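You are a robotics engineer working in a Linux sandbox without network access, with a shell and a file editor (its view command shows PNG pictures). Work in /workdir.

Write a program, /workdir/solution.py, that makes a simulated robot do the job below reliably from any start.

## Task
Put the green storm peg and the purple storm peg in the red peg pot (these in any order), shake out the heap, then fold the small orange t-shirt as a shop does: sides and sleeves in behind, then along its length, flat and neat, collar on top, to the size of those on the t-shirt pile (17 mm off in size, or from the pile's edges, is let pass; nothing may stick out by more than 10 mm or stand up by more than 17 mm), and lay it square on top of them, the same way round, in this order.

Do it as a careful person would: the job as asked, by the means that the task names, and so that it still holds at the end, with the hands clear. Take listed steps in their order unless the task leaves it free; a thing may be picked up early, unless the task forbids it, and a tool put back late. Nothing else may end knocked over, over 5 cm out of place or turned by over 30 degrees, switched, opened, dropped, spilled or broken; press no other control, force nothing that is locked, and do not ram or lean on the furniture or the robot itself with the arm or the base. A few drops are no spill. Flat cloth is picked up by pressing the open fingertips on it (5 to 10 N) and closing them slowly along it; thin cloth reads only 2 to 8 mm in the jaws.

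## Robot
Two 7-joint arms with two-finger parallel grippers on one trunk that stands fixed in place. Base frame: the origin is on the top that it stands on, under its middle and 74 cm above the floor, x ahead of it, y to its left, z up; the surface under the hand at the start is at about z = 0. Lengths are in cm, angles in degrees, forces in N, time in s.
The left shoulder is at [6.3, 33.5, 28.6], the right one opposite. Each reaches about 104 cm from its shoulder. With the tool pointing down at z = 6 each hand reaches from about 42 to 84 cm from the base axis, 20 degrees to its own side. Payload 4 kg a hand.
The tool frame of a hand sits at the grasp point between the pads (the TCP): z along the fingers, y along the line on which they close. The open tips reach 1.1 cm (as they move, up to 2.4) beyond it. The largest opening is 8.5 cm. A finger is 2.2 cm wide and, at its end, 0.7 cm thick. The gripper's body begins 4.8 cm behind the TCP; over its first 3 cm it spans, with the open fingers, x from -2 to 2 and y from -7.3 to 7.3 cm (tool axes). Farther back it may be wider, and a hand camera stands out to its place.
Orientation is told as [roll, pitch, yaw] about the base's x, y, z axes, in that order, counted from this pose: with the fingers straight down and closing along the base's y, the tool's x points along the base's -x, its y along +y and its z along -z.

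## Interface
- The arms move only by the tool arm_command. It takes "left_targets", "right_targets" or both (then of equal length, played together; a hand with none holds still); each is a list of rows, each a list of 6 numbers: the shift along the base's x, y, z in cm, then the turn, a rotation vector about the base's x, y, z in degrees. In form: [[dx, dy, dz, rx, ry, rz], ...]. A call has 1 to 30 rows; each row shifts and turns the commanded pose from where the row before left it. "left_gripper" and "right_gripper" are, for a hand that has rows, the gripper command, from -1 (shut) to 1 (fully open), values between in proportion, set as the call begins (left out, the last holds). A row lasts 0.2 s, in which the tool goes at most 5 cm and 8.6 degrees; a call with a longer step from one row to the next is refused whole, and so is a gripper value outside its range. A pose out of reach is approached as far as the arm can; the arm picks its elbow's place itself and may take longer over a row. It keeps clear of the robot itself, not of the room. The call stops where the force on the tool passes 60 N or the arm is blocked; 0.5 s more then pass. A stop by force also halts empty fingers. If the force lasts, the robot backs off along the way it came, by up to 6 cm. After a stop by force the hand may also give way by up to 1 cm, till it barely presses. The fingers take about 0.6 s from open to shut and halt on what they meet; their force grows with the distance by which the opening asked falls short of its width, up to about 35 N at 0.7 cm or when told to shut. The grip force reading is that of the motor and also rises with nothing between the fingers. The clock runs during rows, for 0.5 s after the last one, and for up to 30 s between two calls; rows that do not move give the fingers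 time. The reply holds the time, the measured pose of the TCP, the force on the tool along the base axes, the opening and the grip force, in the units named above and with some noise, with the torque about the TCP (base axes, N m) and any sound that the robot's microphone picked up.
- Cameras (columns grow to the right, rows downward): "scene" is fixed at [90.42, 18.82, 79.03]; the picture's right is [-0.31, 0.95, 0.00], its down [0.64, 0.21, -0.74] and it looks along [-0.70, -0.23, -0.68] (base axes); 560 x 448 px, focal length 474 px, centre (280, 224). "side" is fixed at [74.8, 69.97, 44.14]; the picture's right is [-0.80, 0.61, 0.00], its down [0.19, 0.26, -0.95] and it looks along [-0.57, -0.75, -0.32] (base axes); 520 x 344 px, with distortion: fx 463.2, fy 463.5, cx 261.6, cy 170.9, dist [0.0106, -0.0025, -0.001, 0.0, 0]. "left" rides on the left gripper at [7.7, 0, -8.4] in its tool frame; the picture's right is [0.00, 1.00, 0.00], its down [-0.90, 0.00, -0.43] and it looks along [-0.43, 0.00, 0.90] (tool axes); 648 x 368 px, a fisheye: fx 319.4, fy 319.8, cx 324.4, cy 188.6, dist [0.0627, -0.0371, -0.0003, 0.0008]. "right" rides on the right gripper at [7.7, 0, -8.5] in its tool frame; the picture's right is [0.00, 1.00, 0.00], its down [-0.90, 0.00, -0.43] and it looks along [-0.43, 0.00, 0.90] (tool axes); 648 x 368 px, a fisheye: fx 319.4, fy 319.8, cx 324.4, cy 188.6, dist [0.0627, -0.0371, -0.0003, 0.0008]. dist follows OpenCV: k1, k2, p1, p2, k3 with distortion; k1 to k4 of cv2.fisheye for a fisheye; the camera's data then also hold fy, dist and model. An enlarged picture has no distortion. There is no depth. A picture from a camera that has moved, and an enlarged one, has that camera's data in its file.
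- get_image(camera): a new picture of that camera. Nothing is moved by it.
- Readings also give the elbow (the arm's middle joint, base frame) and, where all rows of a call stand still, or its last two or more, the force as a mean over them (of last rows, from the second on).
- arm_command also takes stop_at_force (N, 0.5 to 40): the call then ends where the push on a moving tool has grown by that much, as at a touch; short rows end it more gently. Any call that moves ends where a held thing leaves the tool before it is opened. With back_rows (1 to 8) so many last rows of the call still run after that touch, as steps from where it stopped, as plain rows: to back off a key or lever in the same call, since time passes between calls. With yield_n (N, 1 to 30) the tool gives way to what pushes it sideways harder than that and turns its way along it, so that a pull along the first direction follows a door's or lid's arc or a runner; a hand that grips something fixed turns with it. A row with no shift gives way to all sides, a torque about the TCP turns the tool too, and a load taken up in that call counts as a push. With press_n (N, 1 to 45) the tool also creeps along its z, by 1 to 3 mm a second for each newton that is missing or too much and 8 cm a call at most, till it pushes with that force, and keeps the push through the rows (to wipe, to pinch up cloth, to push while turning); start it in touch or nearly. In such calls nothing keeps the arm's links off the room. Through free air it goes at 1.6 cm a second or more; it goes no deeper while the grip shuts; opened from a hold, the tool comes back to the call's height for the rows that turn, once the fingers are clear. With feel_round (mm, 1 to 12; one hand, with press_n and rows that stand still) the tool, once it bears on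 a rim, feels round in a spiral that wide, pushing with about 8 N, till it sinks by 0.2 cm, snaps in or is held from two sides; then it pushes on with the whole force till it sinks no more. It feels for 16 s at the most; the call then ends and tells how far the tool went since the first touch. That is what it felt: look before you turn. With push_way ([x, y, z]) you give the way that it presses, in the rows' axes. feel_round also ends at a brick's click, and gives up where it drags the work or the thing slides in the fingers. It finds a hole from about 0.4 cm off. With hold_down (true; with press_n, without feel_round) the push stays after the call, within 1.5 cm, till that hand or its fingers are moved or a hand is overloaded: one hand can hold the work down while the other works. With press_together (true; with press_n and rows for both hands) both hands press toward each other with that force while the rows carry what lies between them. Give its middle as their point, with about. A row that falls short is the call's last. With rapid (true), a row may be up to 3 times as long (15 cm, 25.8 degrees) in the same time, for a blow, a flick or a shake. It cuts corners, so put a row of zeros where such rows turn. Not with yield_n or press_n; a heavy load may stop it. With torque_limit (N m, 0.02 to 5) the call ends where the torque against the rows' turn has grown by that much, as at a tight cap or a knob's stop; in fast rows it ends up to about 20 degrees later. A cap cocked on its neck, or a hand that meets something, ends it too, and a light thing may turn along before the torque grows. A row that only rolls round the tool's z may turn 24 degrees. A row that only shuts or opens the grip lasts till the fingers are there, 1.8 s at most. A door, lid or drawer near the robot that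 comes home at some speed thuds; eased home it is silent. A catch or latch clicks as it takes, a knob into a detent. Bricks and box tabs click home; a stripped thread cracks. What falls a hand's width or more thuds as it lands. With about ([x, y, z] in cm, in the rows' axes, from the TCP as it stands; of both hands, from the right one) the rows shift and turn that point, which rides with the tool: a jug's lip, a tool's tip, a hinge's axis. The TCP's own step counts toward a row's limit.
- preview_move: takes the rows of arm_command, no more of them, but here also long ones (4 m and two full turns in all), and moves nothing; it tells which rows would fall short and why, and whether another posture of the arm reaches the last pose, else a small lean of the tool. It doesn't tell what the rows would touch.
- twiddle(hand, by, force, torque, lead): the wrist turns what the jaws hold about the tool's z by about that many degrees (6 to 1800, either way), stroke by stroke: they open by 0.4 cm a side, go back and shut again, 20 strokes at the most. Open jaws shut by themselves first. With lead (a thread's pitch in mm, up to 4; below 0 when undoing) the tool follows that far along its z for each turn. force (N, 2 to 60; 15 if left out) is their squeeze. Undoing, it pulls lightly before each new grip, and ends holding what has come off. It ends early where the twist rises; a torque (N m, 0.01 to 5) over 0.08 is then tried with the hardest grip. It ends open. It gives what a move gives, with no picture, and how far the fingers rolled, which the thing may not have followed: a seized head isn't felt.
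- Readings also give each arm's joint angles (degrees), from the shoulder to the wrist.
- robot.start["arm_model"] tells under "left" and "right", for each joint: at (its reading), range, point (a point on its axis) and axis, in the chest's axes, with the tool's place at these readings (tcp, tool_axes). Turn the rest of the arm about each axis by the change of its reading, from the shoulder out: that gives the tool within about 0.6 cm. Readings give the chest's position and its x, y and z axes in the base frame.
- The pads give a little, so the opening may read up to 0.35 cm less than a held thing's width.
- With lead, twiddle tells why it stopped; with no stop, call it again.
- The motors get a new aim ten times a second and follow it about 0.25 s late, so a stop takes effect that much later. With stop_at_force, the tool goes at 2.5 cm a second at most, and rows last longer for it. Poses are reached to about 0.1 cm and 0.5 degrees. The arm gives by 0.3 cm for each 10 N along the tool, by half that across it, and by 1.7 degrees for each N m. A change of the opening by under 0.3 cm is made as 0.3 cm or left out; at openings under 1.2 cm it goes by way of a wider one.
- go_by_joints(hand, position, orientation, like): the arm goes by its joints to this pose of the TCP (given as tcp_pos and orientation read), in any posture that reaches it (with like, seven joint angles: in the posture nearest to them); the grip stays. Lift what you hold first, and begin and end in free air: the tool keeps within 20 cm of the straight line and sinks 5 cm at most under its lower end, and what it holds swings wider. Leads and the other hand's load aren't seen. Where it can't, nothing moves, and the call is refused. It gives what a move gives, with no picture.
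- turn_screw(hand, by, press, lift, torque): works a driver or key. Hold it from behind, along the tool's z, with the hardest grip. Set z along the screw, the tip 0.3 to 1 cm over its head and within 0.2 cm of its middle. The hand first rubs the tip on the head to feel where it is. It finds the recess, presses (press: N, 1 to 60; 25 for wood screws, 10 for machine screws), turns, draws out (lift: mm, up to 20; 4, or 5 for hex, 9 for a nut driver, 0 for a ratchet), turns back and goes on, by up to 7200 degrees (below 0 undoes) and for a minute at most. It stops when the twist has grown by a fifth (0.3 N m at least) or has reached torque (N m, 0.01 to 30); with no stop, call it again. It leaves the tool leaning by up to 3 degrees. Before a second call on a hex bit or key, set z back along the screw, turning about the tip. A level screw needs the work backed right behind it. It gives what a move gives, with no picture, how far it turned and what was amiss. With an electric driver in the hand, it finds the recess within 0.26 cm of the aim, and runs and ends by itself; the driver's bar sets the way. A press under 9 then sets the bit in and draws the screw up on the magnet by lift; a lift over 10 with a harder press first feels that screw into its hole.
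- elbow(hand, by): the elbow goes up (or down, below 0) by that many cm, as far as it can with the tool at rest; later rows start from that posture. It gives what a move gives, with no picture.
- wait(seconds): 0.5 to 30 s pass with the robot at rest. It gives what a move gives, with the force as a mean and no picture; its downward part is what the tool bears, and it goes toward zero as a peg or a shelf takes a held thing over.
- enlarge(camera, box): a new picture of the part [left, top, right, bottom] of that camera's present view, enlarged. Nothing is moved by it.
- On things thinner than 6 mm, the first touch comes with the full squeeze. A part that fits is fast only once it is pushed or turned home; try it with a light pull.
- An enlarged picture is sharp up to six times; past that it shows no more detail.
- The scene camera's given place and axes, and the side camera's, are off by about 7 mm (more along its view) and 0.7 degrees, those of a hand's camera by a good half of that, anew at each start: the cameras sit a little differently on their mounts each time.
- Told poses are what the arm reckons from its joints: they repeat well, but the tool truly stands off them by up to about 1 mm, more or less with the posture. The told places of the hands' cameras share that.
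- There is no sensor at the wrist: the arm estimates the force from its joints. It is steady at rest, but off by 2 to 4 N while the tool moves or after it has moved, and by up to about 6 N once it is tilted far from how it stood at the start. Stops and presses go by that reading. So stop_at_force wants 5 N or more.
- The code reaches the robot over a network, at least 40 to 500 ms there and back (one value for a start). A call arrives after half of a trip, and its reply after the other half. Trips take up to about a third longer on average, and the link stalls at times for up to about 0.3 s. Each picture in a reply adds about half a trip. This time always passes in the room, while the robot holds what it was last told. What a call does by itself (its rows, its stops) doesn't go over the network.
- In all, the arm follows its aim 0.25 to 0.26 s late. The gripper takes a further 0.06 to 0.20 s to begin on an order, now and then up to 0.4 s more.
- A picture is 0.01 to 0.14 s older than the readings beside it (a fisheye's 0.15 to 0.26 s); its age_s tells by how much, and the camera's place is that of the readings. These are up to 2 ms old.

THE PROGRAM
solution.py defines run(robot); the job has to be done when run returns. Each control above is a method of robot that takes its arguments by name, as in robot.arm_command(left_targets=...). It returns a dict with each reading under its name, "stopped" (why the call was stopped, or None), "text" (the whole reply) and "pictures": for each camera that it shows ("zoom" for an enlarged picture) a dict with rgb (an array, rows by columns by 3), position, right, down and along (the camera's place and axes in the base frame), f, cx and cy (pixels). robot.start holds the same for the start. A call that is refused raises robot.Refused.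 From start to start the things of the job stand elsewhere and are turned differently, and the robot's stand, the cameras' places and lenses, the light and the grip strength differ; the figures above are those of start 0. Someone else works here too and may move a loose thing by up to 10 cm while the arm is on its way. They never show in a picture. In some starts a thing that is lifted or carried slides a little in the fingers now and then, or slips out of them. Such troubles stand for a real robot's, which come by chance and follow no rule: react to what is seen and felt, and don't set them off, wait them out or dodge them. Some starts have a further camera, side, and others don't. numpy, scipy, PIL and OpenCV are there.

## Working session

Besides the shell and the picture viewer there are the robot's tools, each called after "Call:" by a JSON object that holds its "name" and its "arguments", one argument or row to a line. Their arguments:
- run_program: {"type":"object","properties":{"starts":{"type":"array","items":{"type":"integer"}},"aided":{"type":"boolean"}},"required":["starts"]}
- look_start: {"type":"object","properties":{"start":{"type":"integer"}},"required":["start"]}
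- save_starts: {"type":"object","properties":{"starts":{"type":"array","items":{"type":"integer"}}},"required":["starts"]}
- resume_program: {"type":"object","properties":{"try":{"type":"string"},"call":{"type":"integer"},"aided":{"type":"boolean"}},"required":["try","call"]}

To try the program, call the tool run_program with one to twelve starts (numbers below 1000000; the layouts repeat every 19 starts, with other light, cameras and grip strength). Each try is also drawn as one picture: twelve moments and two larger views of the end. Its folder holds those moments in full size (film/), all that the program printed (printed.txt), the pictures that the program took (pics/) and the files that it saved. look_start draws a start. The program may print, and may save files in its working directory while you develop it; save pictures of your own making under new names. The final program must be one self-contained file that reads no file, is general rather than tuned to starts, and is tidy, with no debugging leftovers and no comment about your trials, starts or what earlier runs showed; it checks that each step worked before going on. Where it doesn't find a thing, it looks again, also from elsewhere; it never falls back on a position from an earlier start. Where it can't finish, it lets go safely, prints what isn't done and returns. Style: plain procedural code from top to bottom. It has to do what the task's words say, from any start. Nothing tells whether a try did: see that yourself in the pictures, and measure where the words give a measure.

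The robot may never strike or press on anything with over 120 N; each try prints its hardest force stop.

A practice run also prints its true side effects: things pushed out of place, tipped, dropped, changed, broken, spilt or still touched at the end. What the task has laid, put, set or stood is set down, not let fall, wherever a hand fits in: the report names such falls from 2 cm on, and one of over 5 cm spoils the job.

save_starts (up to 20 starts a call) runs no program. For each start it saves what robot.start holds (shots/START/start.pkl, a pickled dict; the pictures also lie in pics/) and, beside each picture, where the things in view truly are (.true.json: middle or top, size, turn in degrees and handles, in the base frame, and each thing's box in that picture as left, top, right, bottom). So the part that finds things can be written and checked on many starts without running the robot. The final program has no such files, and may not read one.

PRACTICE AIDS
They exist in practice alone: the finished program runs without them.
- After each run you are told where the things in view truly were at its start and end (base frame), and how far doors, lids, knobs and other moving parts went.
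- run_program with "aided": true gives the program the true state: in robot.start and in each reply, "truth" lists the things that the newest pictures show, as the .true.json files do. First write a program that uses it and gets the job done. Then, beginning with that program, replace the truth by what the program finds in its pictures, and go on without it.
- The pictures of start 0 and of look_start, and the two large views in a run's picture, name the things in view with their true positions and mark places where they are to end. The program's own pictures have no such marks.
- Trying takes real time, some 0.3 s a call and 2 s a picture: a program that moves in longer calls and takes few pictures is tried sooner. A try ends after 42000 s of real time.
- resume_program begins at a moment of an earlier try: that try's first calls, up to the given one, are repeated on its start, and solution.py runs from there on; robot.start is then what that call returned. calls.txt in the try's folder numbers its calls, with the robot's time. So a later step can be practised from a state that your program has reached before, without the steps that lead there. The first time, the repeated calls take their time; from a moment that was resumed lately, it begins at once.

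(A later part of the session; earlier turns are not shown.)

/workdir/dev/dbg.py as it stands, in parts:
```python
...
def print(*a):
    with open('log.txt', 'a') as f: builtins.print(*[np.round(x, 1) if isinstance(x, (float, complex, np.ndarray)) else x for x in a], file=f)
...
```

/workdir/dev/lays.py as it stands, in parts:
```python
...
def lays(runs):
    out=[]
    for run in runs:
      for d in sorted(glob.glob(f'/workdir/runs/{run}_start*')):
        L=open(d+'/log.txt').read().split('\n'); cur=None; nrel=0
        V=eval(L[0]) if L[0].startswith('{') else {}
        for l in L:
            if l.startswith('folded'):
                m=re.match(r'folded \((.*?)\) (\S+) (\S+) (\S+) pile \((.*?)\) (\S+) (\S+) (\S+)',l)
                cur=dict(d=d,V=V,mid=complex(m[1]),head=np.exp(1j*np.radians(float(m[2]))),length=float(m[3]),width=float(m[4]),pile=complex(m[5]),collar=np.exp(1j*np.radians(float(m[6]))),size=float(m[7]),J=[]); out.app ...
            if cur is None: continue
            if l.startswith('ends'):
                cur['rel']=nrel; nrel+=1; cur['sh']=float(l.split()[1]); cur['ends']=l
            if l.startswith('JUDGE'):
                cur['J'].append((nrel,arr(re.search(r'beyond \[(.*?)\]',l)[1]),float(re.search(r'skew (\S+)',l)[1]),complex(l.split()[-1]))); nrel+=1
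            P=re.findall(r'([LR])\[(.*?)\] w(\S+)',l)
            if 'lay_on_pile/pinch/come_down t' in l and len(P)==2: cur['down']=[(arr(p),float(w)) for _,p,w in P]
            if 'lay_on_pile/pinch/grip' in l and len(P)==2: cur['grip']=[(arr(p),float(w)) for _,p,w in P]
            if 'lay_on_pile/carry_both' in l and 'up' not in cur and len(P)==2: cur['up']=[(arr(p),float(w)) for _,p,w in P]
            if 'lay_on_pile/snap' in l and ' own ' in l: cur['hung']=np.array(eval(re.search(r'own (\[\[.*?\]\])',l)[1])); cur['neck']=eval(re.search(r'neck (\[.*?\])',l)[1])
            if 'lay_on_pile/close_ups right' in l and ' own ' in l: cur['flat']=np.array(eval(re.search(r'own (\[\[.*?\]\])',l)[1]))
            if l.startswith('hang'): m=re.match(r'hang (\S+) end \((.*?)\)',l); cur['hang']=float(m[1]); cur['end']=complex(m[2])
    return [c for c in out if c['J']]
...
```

```bash
cd /workdir/dev; grep -n "lay_on_pile" ../runs/019_start570/log.txt | cut -c1-200 | sed 's/ q\[[^]]*\]//g' | head -24
```

```text
168:153 lay_on_pile/take_stock/glance/move t 295.0 real 2708   L[32,22,48,179.9,14.3,0.2] w8.53 F[1,-1,0] R[31.9,-15,48,180.2,14.2,0.3] w8.53 F[0,1,0] q[24,-6,-17,78,7,97,
169:154 lay_on_pile/take_stock/glance/swing_to t 301.1 real 2714   L[32,22,48,180,14,0.0] w8.53 F[0,-1,-1]
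170:155 shelve_shirt/lay_on_pile/take_stock/picture left pot [32.2, -29.4] 0 own [[51.0, -0.2, 2.8], [51.0, 5.6, 1.2], [43.3, -1.6, 1.6], [43.2, 7.1, 1.3]] neck [53.2, 2.0, 0.4] open 0.3 top 4.8 
171:156 shelve_shirt/lay_on_pile/take_stock/picture right pot [32.2, -29.4] 0 own [[51.0, -0.2, 2.8], [51.0, 5.6, 1.2], [43.3, -1.6, 1.6], [43.2, 7.1, 1.3]] neck [53.2, 2.0, 0.4] open 0.3 top 4.8 
173:158 lay_on_pile/look/look/picture right pot [32.2, -29.4] 0 pile [37.2, 47.0, 5.2] 85.0 own [[51.0, -0.2, 2.8], [51.0, 5.6, 1.2], [43.3, -1.6, 1.6], [43.2, 7.1, 1.3]] neck [53.2, 2.0, 0.4] open 0.
174:159 shelve_shirt/lay_on_pile/look/snap scene pot [32.2, -29.4] 0 pile [37.2, 47.0, 5.2] 85.0 own [[51.0, -0.2, 2.8], [51.0, 5.6, 1.2], [43.3, -1.6, 1.6], [43.2, 7.1, 1.3]] neck [53.2, 2.0, 0.4] op
176:160 lay_on_pile/close_ups/glance/move t 305.9 real 2721   R[43.2,6.4,35,179.8,7.3,-6.7] w8.53 F[0,0,1]
177:161 shelve_shirt/lay_on_pile/close_ups right pot [32.2, -29.4] 0 pile [37.2, 47.0, 5.2] 85.0 own [[51.0, -0.2, 2.8], [51.0, 5.6, 1.2], [43.3, -1.6, 1.6], [43.2, 7.1, 1.3]] neck [53.2, 2.0, 0.4] op
178:162 lay_on_pile/close_ups/glance/move t 307.9 real 2724   R[35.2,-1.6,35,180.3,20.9,6.8] w8.53 F[1,0,1]
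179:163 shelve_shirt/lay_on_pile/close_ups right pot [32.2, -29.4] 0 pile [37.2, 47.0, 5.2] 85.0 own [[51.0, -0.2, 2.8], [51.0, 5.6, 1.2], [43.3, -1.6, 1.6], [43.2, 7.1, 1.3]] neck [53.2, 2.0, 0.4] op
181:164 shelve_shirt/lay_on_pile/glance/move t 311.8 real 2729   L[36,16,30,229.9,0,0.0] w8.53 F[0,2,2] R[36,-12,30,250.2,0,-0.2] w8.53 F[-1,0,-1]
183:166 lay_on_pile/pinch/come_down/move t 315.0 real 2747   L[51.4,9.5,1.4,270,-3.8,-0.2] w5.04 F[0,-1,1] R[51.4,-4.6,1.6,270.4,-4.2,15.3] w5.04 F[-1,1,0] q[-8,63,-58,90,46,
184:167 lay_on_pile/pinch/come_down/grip t 316.4 real 2782   L[51.2,9.5,0.7,270,-3.9,-0.2] w5.04 F[0,-1,4] R[51.3,-4.3,0.5,270.5,-4.3,15.3] w5.07 F[-1,-1,6] q[-7,64,-57,90,47
185:168 lay_on_pile/pinch/come_down/grip t 317.8 real 2820   L[51.3,9.5,0.4,270,-4.1,-0.3] w5.07 F[0,0,8] R[51.3,-4.2,0.4,270.5,-4.4,15.3] w5.07 F[-2,-3,10] q[-7,64,-57,90,47
186:169 shelve_shirt/lay_on_pile/pinch/grip t 323.6 real 2988   L[51.4,9.4,0.7,269.8,-3.8,-0.1] w0.47 F[0,0,10] R[51.3,-4.1,0.7,270.6,-4.5,15.1] w0.68 F[-2,0,11] q[-7,64,-57,
187:170 lay_on_pile/carry_both/carry/move t 327.0 real 3071   L[39.2,9.7,28.9,270.7,-0.1,-0.0] w0.36 F[0,2,-2] R[39.3,-4.9,28.9,270.1,0.3,15.2] w0.6 F[-1,1,-1] q[-21,32,-82,
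188:171 shelve_shirt/lay_on_pile/snap scene pot [32.2, -29.4] 0 own [[37.3, -1.0, 30.2], [39.3, 6.5, 29.4], [37.9, -1.3, 20.0], [38.6, 7.3, 20.3]] neck [40.3, 1.6, 29.0] open 0.1 top 30.9 
190:172 lay_on_pile/carry_both/carry/move t 332.1 real 3189   L[49.7,53.7,24.6,267,0.2,0.4] w0.36 F[0,0,-2] R[49,39.5,24.4,266.8,10.5,31.2] w0.6 F[-1,1,0] q[45,63,-53,30,45,64
191:173 lay_on_pile/carry_both/carry/move t 335.7 real 3296   L[31.6,54.6,8,266.9,-0,-0.4] w0.36 F[0,1,0] R[30.9,40.4,8.1,267.2,0.8,15.2] w0.65 F[0,1,1] q[58,72,-49,34,45,70,
192:174 shelve_shirt/lay_on_pile/release/snap scene pot [32.2, -29.4] 0 pile [37.2, 47.0, 5.2] 85.0 own [[29.1, 44.6, 9.1], [30.9, 51.7, 8.5], [41.0, 44.9, 7.7], [39.9, 52.0, 7.7]] neck [32.3, 46.6, 8
193:175 lay_on_pile/release/release/move t 339.5 real 3398   L[25.5,54.9,19.9,266.9,0.1,-0.3] w2.96 F[1,1,-2] R[24.9,40.7,20,266.8,1.1,16.9] w3.04 F[-1,0,-1] q[63,62,-50,32,44
194:176 shelve_shirt/lay_on_pile/move t 341.6 real 3400   L[33.5,54.5,29.9,266.9,-0,-0.4] w2.96 F[-1,0,-2] R[32.9,40.3,29.8,266.8,4.8,26.2] w3.04 F[-2,0,1] q[56,56,-55,32,45,
195:177 shelve_shirt/lay_on_pile/glance/move t 344.5 real 3402   R[44,0,35.1,230.3,-0.2,0.2] w8.48 F[-1,0,-1]
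```

```bash
cd /workdir/dev; sed -i "s|if 'lay_on_pile/pinch/come_down t' in l and|if ('lay_on_pile/pinch/come_down t' in l or 'lay_on_pile/pinch/come_down/grip' in l) and|" lays.py; python3 lays.py 019 021
```

```text
019_570 0 len 22.7 sh 10.1 inner [5.2 5.1] outer [10.3 10.2] gw [0.47, 0.68] [0.36, 0.6] hemz [1.3 0.5] end 6.3 first [-1.9  0.3 -0.4  1. ] last [-2.2  0.5 -0.5  1.3] -2.9
019_573 0 len 23.7 sh 10.8 inner [4.5 4.8] outer [10.5 10.4] gw [0.85, 0.76] [0.81, 0.69] hemz [1.  1.8] end 6.5 first [ 0.1 -1.3 -0.3  0.9] last [ 0.6 -1.2 -0.3  0.9] 1.4
019_578 0 len 23.7 sh 10.8 inner [5.2 4.1] outer [11.4 10.3] gw [0.6, 0.84] [0.6, 0.76] hemz [0.8 0.8] end 6.7 first [-0.5 -1.4  0.3 -0.3] last [ 0.4 -1.1  0.2 -0.3] -1.6
019_582 0 len 22.7 sh 10.0 inner [5.9 5.8] outer [11.  10.9] gw [0.24, 0.64] [0.2, 0.48] hemz [0.5 0. ] end 7.1 first [-1.2 -1.   0.   0.1] last [-1.2 -0.7 -0.2  0.4] 0.0
019_582 3 len 22.9 sh 10.0 inner [4.2 5.8] outer [ 9.4 11. ] gw [0.64, 0.0] [0.32, 0.76] hemz [4.8 0.7] end 7.0 first [ 1.6 -1.7  1.2 -0.7] last [ 1.5 -1.5  1.3 -0.1] -14.3
019_594 0 len 23.0 sh 10.5 inner [6. 5.] outer [11. 10.] gw [0.62, 0.66] [0.43, 0.51] hemz [0.1 0.7] end 7.2 first [-1.2 -0.4  0.4  1.5] last [-1.3 -0.   0.4  1.3] 3.2
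019_594 3 len 22.4 sh 10.5 inner [5.2 5.9] outer [10.2 10.9] gw [0.82, 0.16] [0.7, 0.16] hemz [-6.8  1.2] end 6.8 first [-2.4  1.4  0.5  1.4] last [-2.4  1.4  0.5  1.4] 7.0
019_596 0 len 23.0 sh 10.5 inner [4.8 5.3] outer [ 9.8 10.3] gw [0.7, 0.67] [0.63, 0.63] hemz [2.1 1. ] end 6.8 first [ 1.8 -1.6  2.6 -0.6] last [ 1.6 -1.2  2.4 -0.5] -9.4
019_596 3 len 22.9 sh 10.6 inner [5.4 5.4] outer [10.6 10.6] gw [0.81, 0.67] [0.7, 0.63] hemz [2.2 1.4] end 7.1 first [ 0.1 -1.2  0.4 -0.3] last [-0.3 -1.   0.3 -0.1] 0.0
019_598 0 len 24.1 sh 11.7 inner [5.4 5.2] outer [11.2 10.8] gw [0.72, 0.32] [0.67, 0.32] hemz [-0.5  0.2] end 6.9 first [-0.3 -1.7 -0.2  0.1] last [-0.5 -1.1  0.   0.1] 0.0
019_603 0 len 23.2 sh 10.4 inner [5.7 5.2] outer [10.8 10.3] gw [0.69, 0.73] [0.63, 0.4] hemz [0.1 1.3] end 6.9 first [ 1.1 -1.6  0.7  0.6] last [ 1.  -1.3  0.8  0.5] 2.8
019_610 0 len 24.0 sh 11.1 inner [4.5 4. ] outer [10.5 10. ] gw [0.88, 0.77] [0.83, 0.67] hemz [1.5 1.3] end 6.1 first [ 1.3 -1.8  0.2  0.1] last [ 1.3 -1.3  0.1 -0. ] 0.0
019_618 0 len 23.2 sh 10.2 inner [2.6 5.1] outer [ 8.6 10.9] gw [0.88, 0.85] [0.79, 0.65] hemz [2.7 3.2] end 6.4 first [-0.1 -1.2 -0.2 -0.5] last [-0.  -1.2 -0.1 -0.1] -0.8
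019_624 0 len 23.6 sh 11.6 inner [4.6 5.5] outer [ 9.9 10.9] gw [0.69, 0.33] [0.63, 0.27] hemz [-17.6   1.3] end 6.1 first [-0.7 -0.2 -2.1  1.2] last [-0.8  0.1 -2.3  1.7] -0.8
019_624 5 len 23.4 sh 10.9 inner [3.6 3.9] outer [ 9.7 10. ] gw [0.75, 0.72] [0.72, 0.72] hemz [0.3 1.4] end 5.9 first [ 0.1 -3.   0.4  0.3] last [ 0.  -2.5  0.3  0.4] -3.3
021_688 0 len 24.9 sh 11.8 inner [4.7 3. ] outer [10.  11.5] gw [0.6, 0.75] [0.57, 0.73] hemz [  0.8 -17.1] end 5.2 first [-0.2  1.2  1.1 -0.9] last [-0.2  1.2  1.8 -0.9] -8.2
021_688 5 len 24.4 sh 11.4 inner [2.3 2.2] outer [10.3  9.9] gw [0.83, 0.83] [0.81, 0.75] hemz [1.3 2.4] end 4.9 first [ 0.4 -1.7 -0.1 -0.2] last [ 1.1 -1.6 -0.1 -0.2] 2.0
021_691 0 len 24.3 sh 11.3 inner [3.9 4.1] outer [10.5 10.3] gw [0.8, 0.67] [0.76, 0.67] hemz [1.2 1.5] end 5.4 first [ 0.4 -0.   0.3 -0.4] last [ 0.4 -0.   0.3 -0.4] 0.0
021_691 2 len 24.4 sh 11.4 inner [3.6 5.2] outer [11.1 10. ] gw [0.53, 0.57] [0.48, 0.53] hemz [  0.5 -15.2] end 5.5 first [-0.4  0.4  0.6 -0.1] last [-1.   0.9  0.7 -0.6] 3.0
021_702 0 len 24.6 sh 11.5 inner [2.6 3.3] outer [11.  10.3] gw [0.83, 0.79] [0.76, 0.76] hemz [1.1 2. ] end 5.1 first [ 2.2 -2.4 -0.3  0.1] last [ 1.8 -2.1 -0.1  0.1] 1.4
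021_702 3 len 24.3 sh 11.4 inner [3.1 3.9] outer [10.9 10.2] gw [0.83, 0.79] [0.83, 0.72] hemz [0.5 0.6] end 5.1 first [ 0.6 -0.3 -0.   0.4] last [ 0.5 -0.1 -0.   0.5] 1.4
021_704 0 len 24.6 sh 11.4 inner [3.1 2. ] outer [ 9.3 10.5] gw [0.8, 0.68] [0.76, 0.64] hemz [-0.7  0.9] end 4.7 first [ 0.1 -0.3 -0.9  1.1] last [ 0.   0.1 -0.9  1.1] 3.4
021_708 0 len 23.4 sh 10.5 inner [5.  3.8] outer [ 9.8 11. ] gw [0.76, 0.63] [0.63, 0.48] hemz [0.2 0.6] end 5.6 first [-0.5 -0.3 -0.1  0.3] last [-0.1 -0.  -0.2  0.4] 3.4
021_719 0 len 23.9 sh 11.1 inner [4.4 2.6] outer [ 9.4 11.1] gw [0.75, 0.84] [0.75, 0.75] hemz [1.2 0.2] end 5.0 first [ 1.8 -2.5  1.2 -1.2] last [ 1.5 -2.1  1.1 -0.8] -5.0
021_719 3 len 24.7 sh 11.5 inner [6.  6.3] outer [11.9 11.7] gw [0.84, 0.63] [0.69, 0.6] hemz [-29.5 -29.6] end 6.4 first [ 0.6  2.9  4.  -1.1] last [ 0.4  2.8  4.  -0.7] 0.0
021_731 0 len 25.1 sh 11.6 inner [3.3 2.3] outer [10.1 10.9] gw [0.82, 0.76] [0.79, 0.76] hemz [0.7 2.1] end 5.0 first [-0.7 -1.1  0.1  0.2] last [ 0.4 -0.9  0.1  0.2] 0.0
021_731 3 len 23.8 sh 11.3 inner [5.2 4. ] outer [10.1 11.1] gw [0.82, 0.63] [0.69, 0.53] hemz [0.7 1.1] end 5.6 first [-0.7  0.4  1.3 -0.6] last [-0.7  0.5  1.3 -0.6] -2.5
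021_733 0 len 22.9 sh 10.7 inner [4.7 5.3] outer [10.7 10.3] gw [0.84, 0.71] [0.71, 0.69] hemz [1.8 0.4] end 5.5 first [-1.2 -0.3 -0.2 -0.2] last [-1.3 -0.2 -0.2 -0.2] -0.9
021_733 3 len 24.4 sh 11.0 inner [5.7 4.8] outer [10.3 11.2] gw [0.48, 0.64] [0.43, 0.6] hemz [  0.2 -17.1] end 5.8 first [-1.3  0.7  0.6 -0.7] last [-1.4  1.1  0.5 -0.8] 3.5
021_734 0 len 23.7 sh 11.1 inner [4.4 5.5] outer [11.  10.1] gw [0.69, 0.64] [0.64, 0.6] hemz [ 0.4 -1. ] end 5.8 first [ 0.5 -0.6 -0.4  0.2] last [ 0.1 -0.3 -0.5  0.3] -1.8
021_734 5 len 24.1 sh 11.1 inner [3.3 3.8] outer [10.7 10.2] gw [0.76, 0.69] [0.71, 0.64] hemz [1.1 0.9] end 5.4 first [ 1.8 -1.5 -0.3 -0.1] last [ 1.3 -1.4 -0.4 -0.2] 2.9
021_741 0 len 23.5 sh 11.0 inner [5.5 4.4] outer [10.  11.1] gw [0.43, 0.79] [0.43, 0.73] hemz [1.6 0.2] end 6.0 first [ 0.9 -1.5  0.4 -0.6] last [ 0.6 -1.3  0.4 -0.5] -2.1
021_741 3 len 23.6 sh 11.0 inner [4.5 5.2] outer [10.7 10.1] gw [0.76, 0.73] [0.73, 0.59] hemz [1.3 0.9] end 5.8 first [-0.5 -0.6  0.8 -0.3] last [-0.6 -0.4  0.7 -0.3] 0.0
021_751 0 len 23.3 sh 10.6 inner [5.  4.5] outer [10.3 10.4] gw [0.72, 0.53] [0.68, 0.53] hemz [-20.3   2.1] end 5.6 first [-0.5  0.1 -1.6  1.5] last [-0.   0.1 -1.5  1.5] 2.0
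021_751 5 len 24.0 sh 11.1 inner [5.6 4.4] outer [10.  11.4] gw [0.76, 0.68] [0.3, 0.61] hemz [ 0. -7.] end 5.9 first [-1.   0.4  0.4 -0.7] last [-1.4  0.7  0.4 -0.7] -1.8
021_754 0 len 23.4 sh 10.9 inner [3.9 2.2] outer [ 9.6 10.8] gw [0.83, 0.7] [0.77, 0.67] hemz [2.6 1.8] end 5.6 first [ 0.3 -2.9  1.3 -0.3] last [ 2.1 -2.5  1.1 -0.1] -6.6
021_754 4 len 23.4 sh 10.9 inner [5.8 5.2] outer [10.8 11.4] gw [0.19, 0.7] [0.16, 0.64] hemz [  0.8 -19.7] end 6.2 first [-2.6  3.1  1.6  0.4] last [-2.5  3.   2.2  0.4] -6.2
```

```bash
cd /workdir/dev; python3 - <<'E'
import re
s=open('lays.py').read()
s=s.replace("            if l.startswith('hang')","""            if 'lay_on_pile/release/snap' in l and ' own ' in l: cur['pre']=np.array(eval(re.search(r'own (\\[\\[.*?\\]\\])',l)[1])+[eval(re.search(r'neck (\\[.*?\\])',l)[1])])
            if 'inspect/close_ups left' in l and ' own ' in l and 'post' not in cur: cur['post']=np.array(eval(re.search(r'own (\\[\\[.*?\\]\\])',l)[1])+[eval(re.search(r'neck (\\[.*?\\])',l)[1])])
            if l.startswith('hang')""")
open('lays.py','w').write(s)
from lays import *
np.set_printoptions(precision=1,suppress=True,linewidth=250)
for c in lays(['019','021']):
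    if 'pre' not in c or 'post' not in c: continue
    f=lambda P:((P[:,0]+1j*P[:,1]-c['pile'])/c['collar'])
    g=lambda P:((P[:,0]+1j*P[:,1]-c['mid'])/c['head'])
    loc=[((p[0]+1j*p[1]-c['mid'])/c['head']).real for p,w in c['down']]; w=np.array([w for p,w in c['down']]); inner=np.array(loc)-w/2
    lost=(c['hung'][:2,2]-c['up'][0][0][2]).min()<-3
    e=((c['end']-c['pile'])/c['collar']).real
    b=c['J'][0][1]; sh=(f(c['post'])-f(c['pre'])).real
    print(c['d'][14:].replace('start',''),c['rel'],'LOST' if lost else '    ','inner',inner,'moved hem/sleeve/neck',sh,'D-in %.1f'%(e+c['size']/2+b[1]-inner.mean()-c['length']/2),'corr %.1f'%(e+c['size']/2+b[1]-inner.mean()-c['length']/2+sh[2:4].mean()),'fold before %.1f'%(b[1]+sh[2:4].mean()),b,'flat',g(c['flat']).real)
E
```

```text
019_570 0      inner [5.2 5.1] moved hem/sleeve/neck [ 0.6  1.4 -0.1  0.   2.9] D-in 1.4 corr 1.3 fold before 0.3 [-1.9  0.3 -0.4  1. ] flat [ 7.4  7.4 -0.3 -0.4]
019_573 0      inner [4.5 4.8] moved hem/sleeve/neck [ 3.5  4.5  0.  -0.2  5.4] D-in 0.0 corr -0.1 fold before -1.4 [ 0.1 -1.3 -0.3  0.9] flat [ 6.8  7.5 -0.8 -3.2]
019_578 0      inner [5.2 4.1] moved hem/sleeve/neck [3.2 2.5 0.1 0.1 2.8] D-in -0.0 corr 0.1 fold before -1.3 [-0.5 -1.4  0.3 -0.3] flat [ 7.   7.3  0.3 -0.3]
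019_582 0      inner [5.9 5.8] moved hem/sleeve/neck [ 1.9  2.3 -0.1  0.   2.4] D-in 0.1 corr 0.1 fold before -1.0 [-1.2 -1.   0.   0.1] flat [ 8.1  8.2  0.2 -0.5]
019_582 3      inner [4.2 5.8] moved hem/sleeve/neck [ 5.1  1.3  0.  -0.1  5.3] D-in 0.0 corr -0.0 fold before -1.7 [ 1.6 -1.7  1.2 -0.7] flat [ 8.2  5.8  0.2 -1.7]
019_594 0      inner [6. 5.] moved hem/sleeve/neck [ 2.4  1.7  0.  -0.1  1.5] D-in 1.0 corr 0.9 fold before -0.4 [-1.2 -0.4  0.4  1.5] flat [ 7.7  8.8 -0.5 -1.6]
019_594 3 LOST inner [5.2 5.9] moved hem/sleeve/neck [-0.8  2.  -0.2 -0.1 -0. ] D-in 2.7 corr 2.5 fold before 1.3 [-2.4  1.4  0.5  1.4] flat [ 8.6  7.4 -0.3 -0.4]
019_596 0      inner [4.8 5.3] moved hem/sleeve/neck [3.9 3.4 1.  1.3 6.2] D-in -0.0 corr 1.1 fold before -0.4 [ 1.8 -1.6  2.6 -0.6] flat [ 9.2  6.6  0.  -0.9]
019_596 3      inner [5.4 5.4] moved hem/sleeve/neck [ 4.7  3.2 -0.1 -0.   4.5] D-in 0.4 corr 0.3 fold before -1.3 [ 0.1 -1.2  0.4 -0.3] flat [ 8.4  8.5  0.1 -0.4]
019_598 0      inner [5.4 5.2] moved hem/sleeve/neck [ 0.2  0.5 -0.1 -0.1  3.6] D-in -1.0 corr -1.1 fold before -1.8 [-0.3 -1.7 -0.2  0.1] flat [ 7.1  7.5  0.3 -2.7]
019_603 0      inner [5.7 5.2] moved hem/sleeve/neck [1.5 3.5 0.2 1.7 6.4] D-in -0.5 corr 0.5 fold before -0.6 [ 1.1 -1.6  0.7  0.6] flat [ 7.4  8.1  0.2 -0.3]
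019_610 0      inner [4.5 4. ] moved hem/sleeve/neck [3.4 3.  0.  0.2 6.6] D-in -0.7 corr -0.6 fold before -1.7 [ 1.3 -1.8  0.2  0.1] flat [ 6.6  6.9 -0.9 -0.3]
019_618 0      inner [2.6 5.1] moved hem/sleeve/neck [0.2 5.6 0.  0.2 6. ] D-in 1.0 corr 1.1 fold before -1.1 [-0.1 -1.2 -0.2 -0.5] flat [7.4 5.9 0.9 0.1]
019_624 0 LOST inner [4.6 5.5] moved hem/sleeve/neck [ 0.1  0.6  0.  -0.4  4.3] D-in 0.3 corr 0.1 fold before -0.4 [-0.7 -0.2 -2.1  1.2] flat [ 6.4  5.7  1.2 -1.3]
019_624 5      inner [3.6 3.9] moved hem/sleeve/neck [ 4.5  2.4 -0.1  0.1  5.9] D-in -1.2 corr -1.2 fold before -3.0 [ 0.1 -3.   0.4  0.3] flat [ 7.1  6.2 -1.3  0.5]
021_688 0 LOST inner [4.7 3. ] moved hem/sleeve/neck [ 0.7  0.   0.  -0.1  6.5] D-in 1.3 corr 1.2 fold before 1.2 [-0.2  1.2  1.1 -0.9] flat [4.7 5.6 3.1 1.8]
021_688 5      inner [2.3 2.2] moved hem/sleeve/neck [2.3 3.9 0.1 0.6 7.4] D-in -0.0 corr 0.3 fold before -1.4 [ 0.4 -1.7 -0.1 -0.2] flat [ 4.5  5.6 -0.6  1.2]
021_691 0      inner [3.9 4.1] moved hem/sleeve/neck [2.5 2.3 0.  0.1 7.4] D-in 0.5 corr 0.5 fold before 0.0 [ 0.4 -0.   0.3 -0.4] flat [ 6.4  6.6  1.  -2. ]
021_691 2 LOST inner [3.6 5.2] moved hem/sleeve/neck [ 0.6  0.  -0.3 -0.1  5.3] D-in 0.6 corr 0.4 fold before 0.2 [-0.4  0.4  0.6 -0.1] flat [ 7.4  4.8 -1.9  0. ]
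021_702 0      inner [2.6 3.3] moved hem/sleeve/neck [3.2 3.6 0.2 1.  9.3] D-in -1.4 corr -0.8 fold before -1.8 [ 2.2 -2.4 -0.3  0.1] flat [4.7 5.  0.7 1.4]
021_702 3      inner [3.1 3.9] moved hem/sleeve/neck [ 0.2  1.7  0.  -0.1  7.3] D-in 0.4 corr 0.4 fold before -0.3 [ 0.6 -0.3 -0.   0.4] flat [5.4 4.7 0.2 0.8]
021_704 0      inner [3.1 2. ] moved hem/sleeve/neck [0.1 2.3 0.1 0.  8.9] D-in 0.8 corr 0.8 fold before -0.3 [ 0.1 -0.3 -0.9  1.1] flat [2.7 5.5 2.1 1.2]
021_708 0      inner [5.  3.8] moved hem/sleeve/neck [-0.3  1.8  0.   0.6  5.4] D-in 0.4 corr 0.7 fold before -0.0 [-0.5 -0.3 -0.1  0.3] flat [ 5.8  5.7  0.5 -1.8]
021_719 0      inner [4.4 2.6] moved hem/sleeve/neck [1.2 1.3 0.3 0.1 8.9] D-in -1.7 corr -1.5 fold before -2.3 [ 1.8 -2.5  1.2 -1.2] flat [ 5.5  5.2 -0.8 -0.2]
021_719 3 LOST inner [6.  6.3] moved hem/sleeve/neck [ 0.  -0.1 -0.1 -0.1  5.6] D-in 1.9 corr 1.8 fold before 2.8 [ 0.6  2.9  4.  -1.1] flat [6.8 5.5 1.2 0.1]
021_731 0      inner [3.3 2.3] moved hem/sleeve/neck [1.3 3.8 0.1 0.2 4.4] D-in -0.3 corr -0.1 fold before -1.0 [-0.7 -1.1  0.1  0.2] flat [ 4.2  6.1  1.  -1.3]
021_731 3      inner [5.2 4. ] moved hem/sleeve/neck [ 0.9  1.7 -0.1 -0.1  5.8] D-in 0.8 corr 0.7 fold before 0.3 [-0.7  0.4  1.3 -0.6] flat [ 6.2  6.7  0.2 -1.5]
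021_733 0      inner [4.7 5.3] moved hem/sleeve/neck [ 1.8  0.4 -0.1 -0.1  4.9] D-in 0.1 corr 0.0 fold before -0.4 [-1.2 -0.3 -0.2 -0.2] flat [ 7.4  6.3 -0.4 -0.1]
021_733 3 LOST inner [5.7 4.8] moved hem/sleeve/neck [ 0.6  0.  -0.2 -0.1  4.7] D-in 0.4 corr 0.2 fold before 0.6 [-1.3  0.7  0.6 -0.7] flat [ 6.2  5.7 -0.9  1.5]
021_734 0      inner [4.4 5.5] moved hem/sleeve/neck [1.8 0.2 0.2 0.4 6.4] D-in -0.4 corr -0.1 fold before -0.3 [ 0.5 -0.6 -0.4  0.2] flat [ 6.7  6.1 -1.1 -1.9]
021_734 5      inner [3.3 3.8] moved hem/sleeve/neck [1.6 3.3 0.6 0.8 8.2] D-in -0.4 corr 0.3 fold before -0.8 [ 1.8 -1.5 -0.3 -0.1] flat [6.  5.3 1.4 0.7]
021_741 0      inner [5.5 4.4] moved hem/sleeve/neck [ 2.2  2.8 -0.1  0.1  6.2] D-in -1.1 corr -1.1 fold before -1.5 [ 0.9 -1.5  0.4 -0.6] flat [ 6.8  6.9  0.1 -0.6]
021_741 3      inner [4.5 5.2] moved hem/sleeve/neck [ 2.9  2.5  0.  -0.   5.4] D-in -0.3 corr -0.3 fold before -0.6 [-0.5 -0.6  0.8 -0.3] flat [ 7.2  6.3 -2.5 -0.3]
021_751 0 LOST inner [5.  4.5] moved hem/sleeve/neck [ 0.1  2.4  0.  -0.2  7.1] D-in 0.6 corr 0.4 fold before -0.0 [-0.5  0.1 -1.6  1.5] flat [ 4.7  7.8  0.1 -2.5]
021_751 5 LOST inner [5.6 4.4] moved hem/sleeve/neck [ 1.  -0.1 -0.2  0.   5.4] D-in 0.5 corr 0.4 fold before 0.3 [-1.   0.4  0.4 -0.7] flat [ 6.4  6.2 -0.2 -0.5]
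021_754 0      inner [3.9 2.2] moved hem/sleeve/neck [3.4 4.2 1.2 1.3 4.6] D-in -0.7 corr 0.5 fold before -1.7 [ 0.3 -2.9  1.3 -0.3] flat [ 4.2  5.9 -0.8 -1.4]
021_754 4 LOST inner [5.8 5.2] moved hem/sleeve/neck [ 1.4 -0.1 -0.  -0.   2.4] D-in 3.5 corr 3.5 fold before 3.1 [-2.6  3.1  1.6  0.4] flat [ 6.9  7.3 -0.1  0. ]
```

```bash
cd /workdir/dev; python3 rv.py ../v/a.png 2 021_688:0 021_691:2 021_719:3 021_733:3 021_751:0,5 021_754:4 021_702:0,3 021_691:0 021_734:0,5
```

```text
(no output)
```

View /workdir/v/a.png

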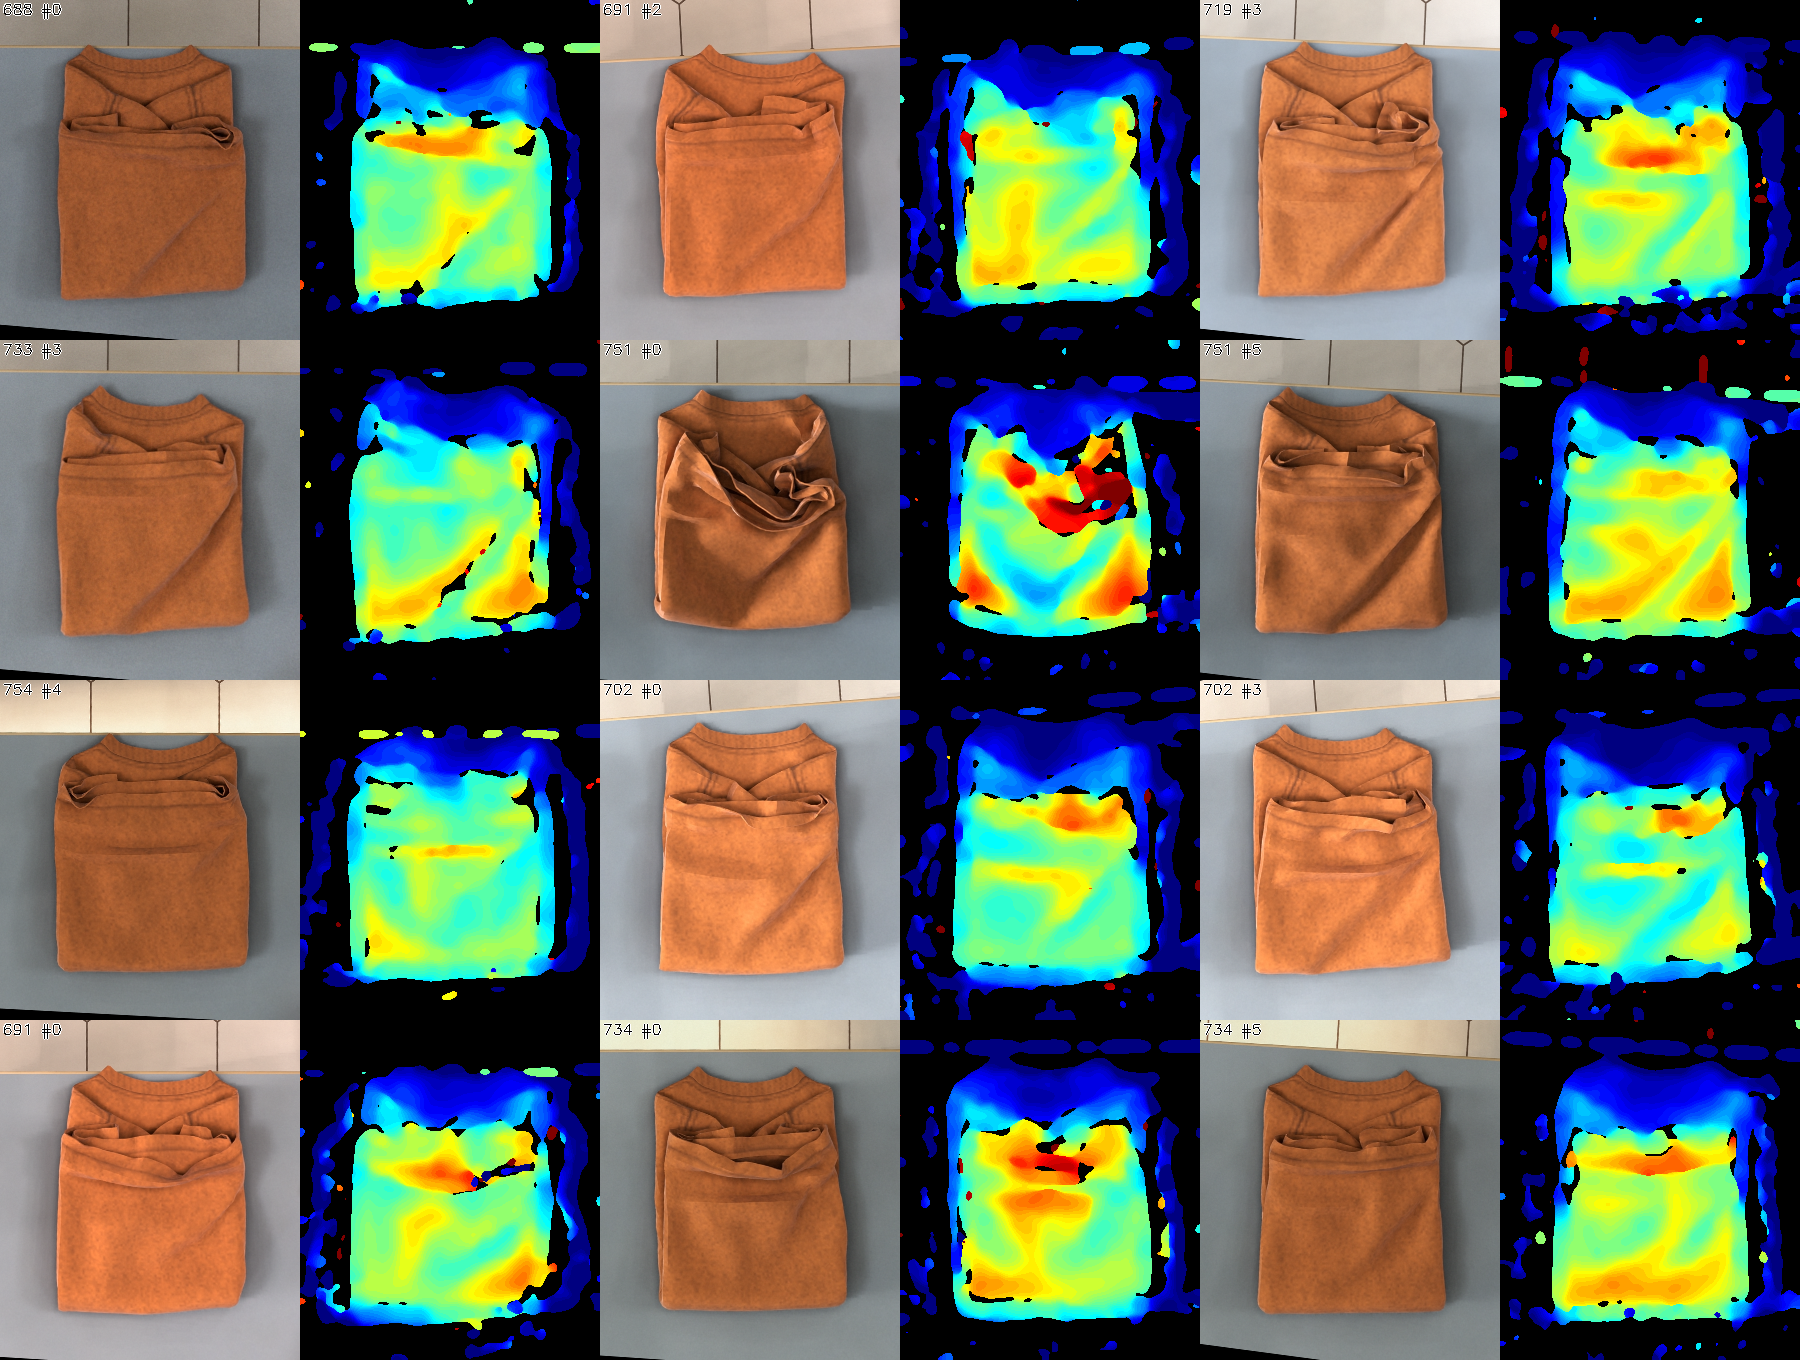

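```bash
cd /workdir/dev; python3 rv.py ../v/a.png 3 021_688:7 021_691:1 021_702:2,5 021_704:2 021_708:3 021_731:2,5; python3 rv.py ../v/b.png 3 021_719:2 021_733:2 021_734:4,7 021_741:2,6 021_754:3 021_733:7
```

```text
(no output)
```

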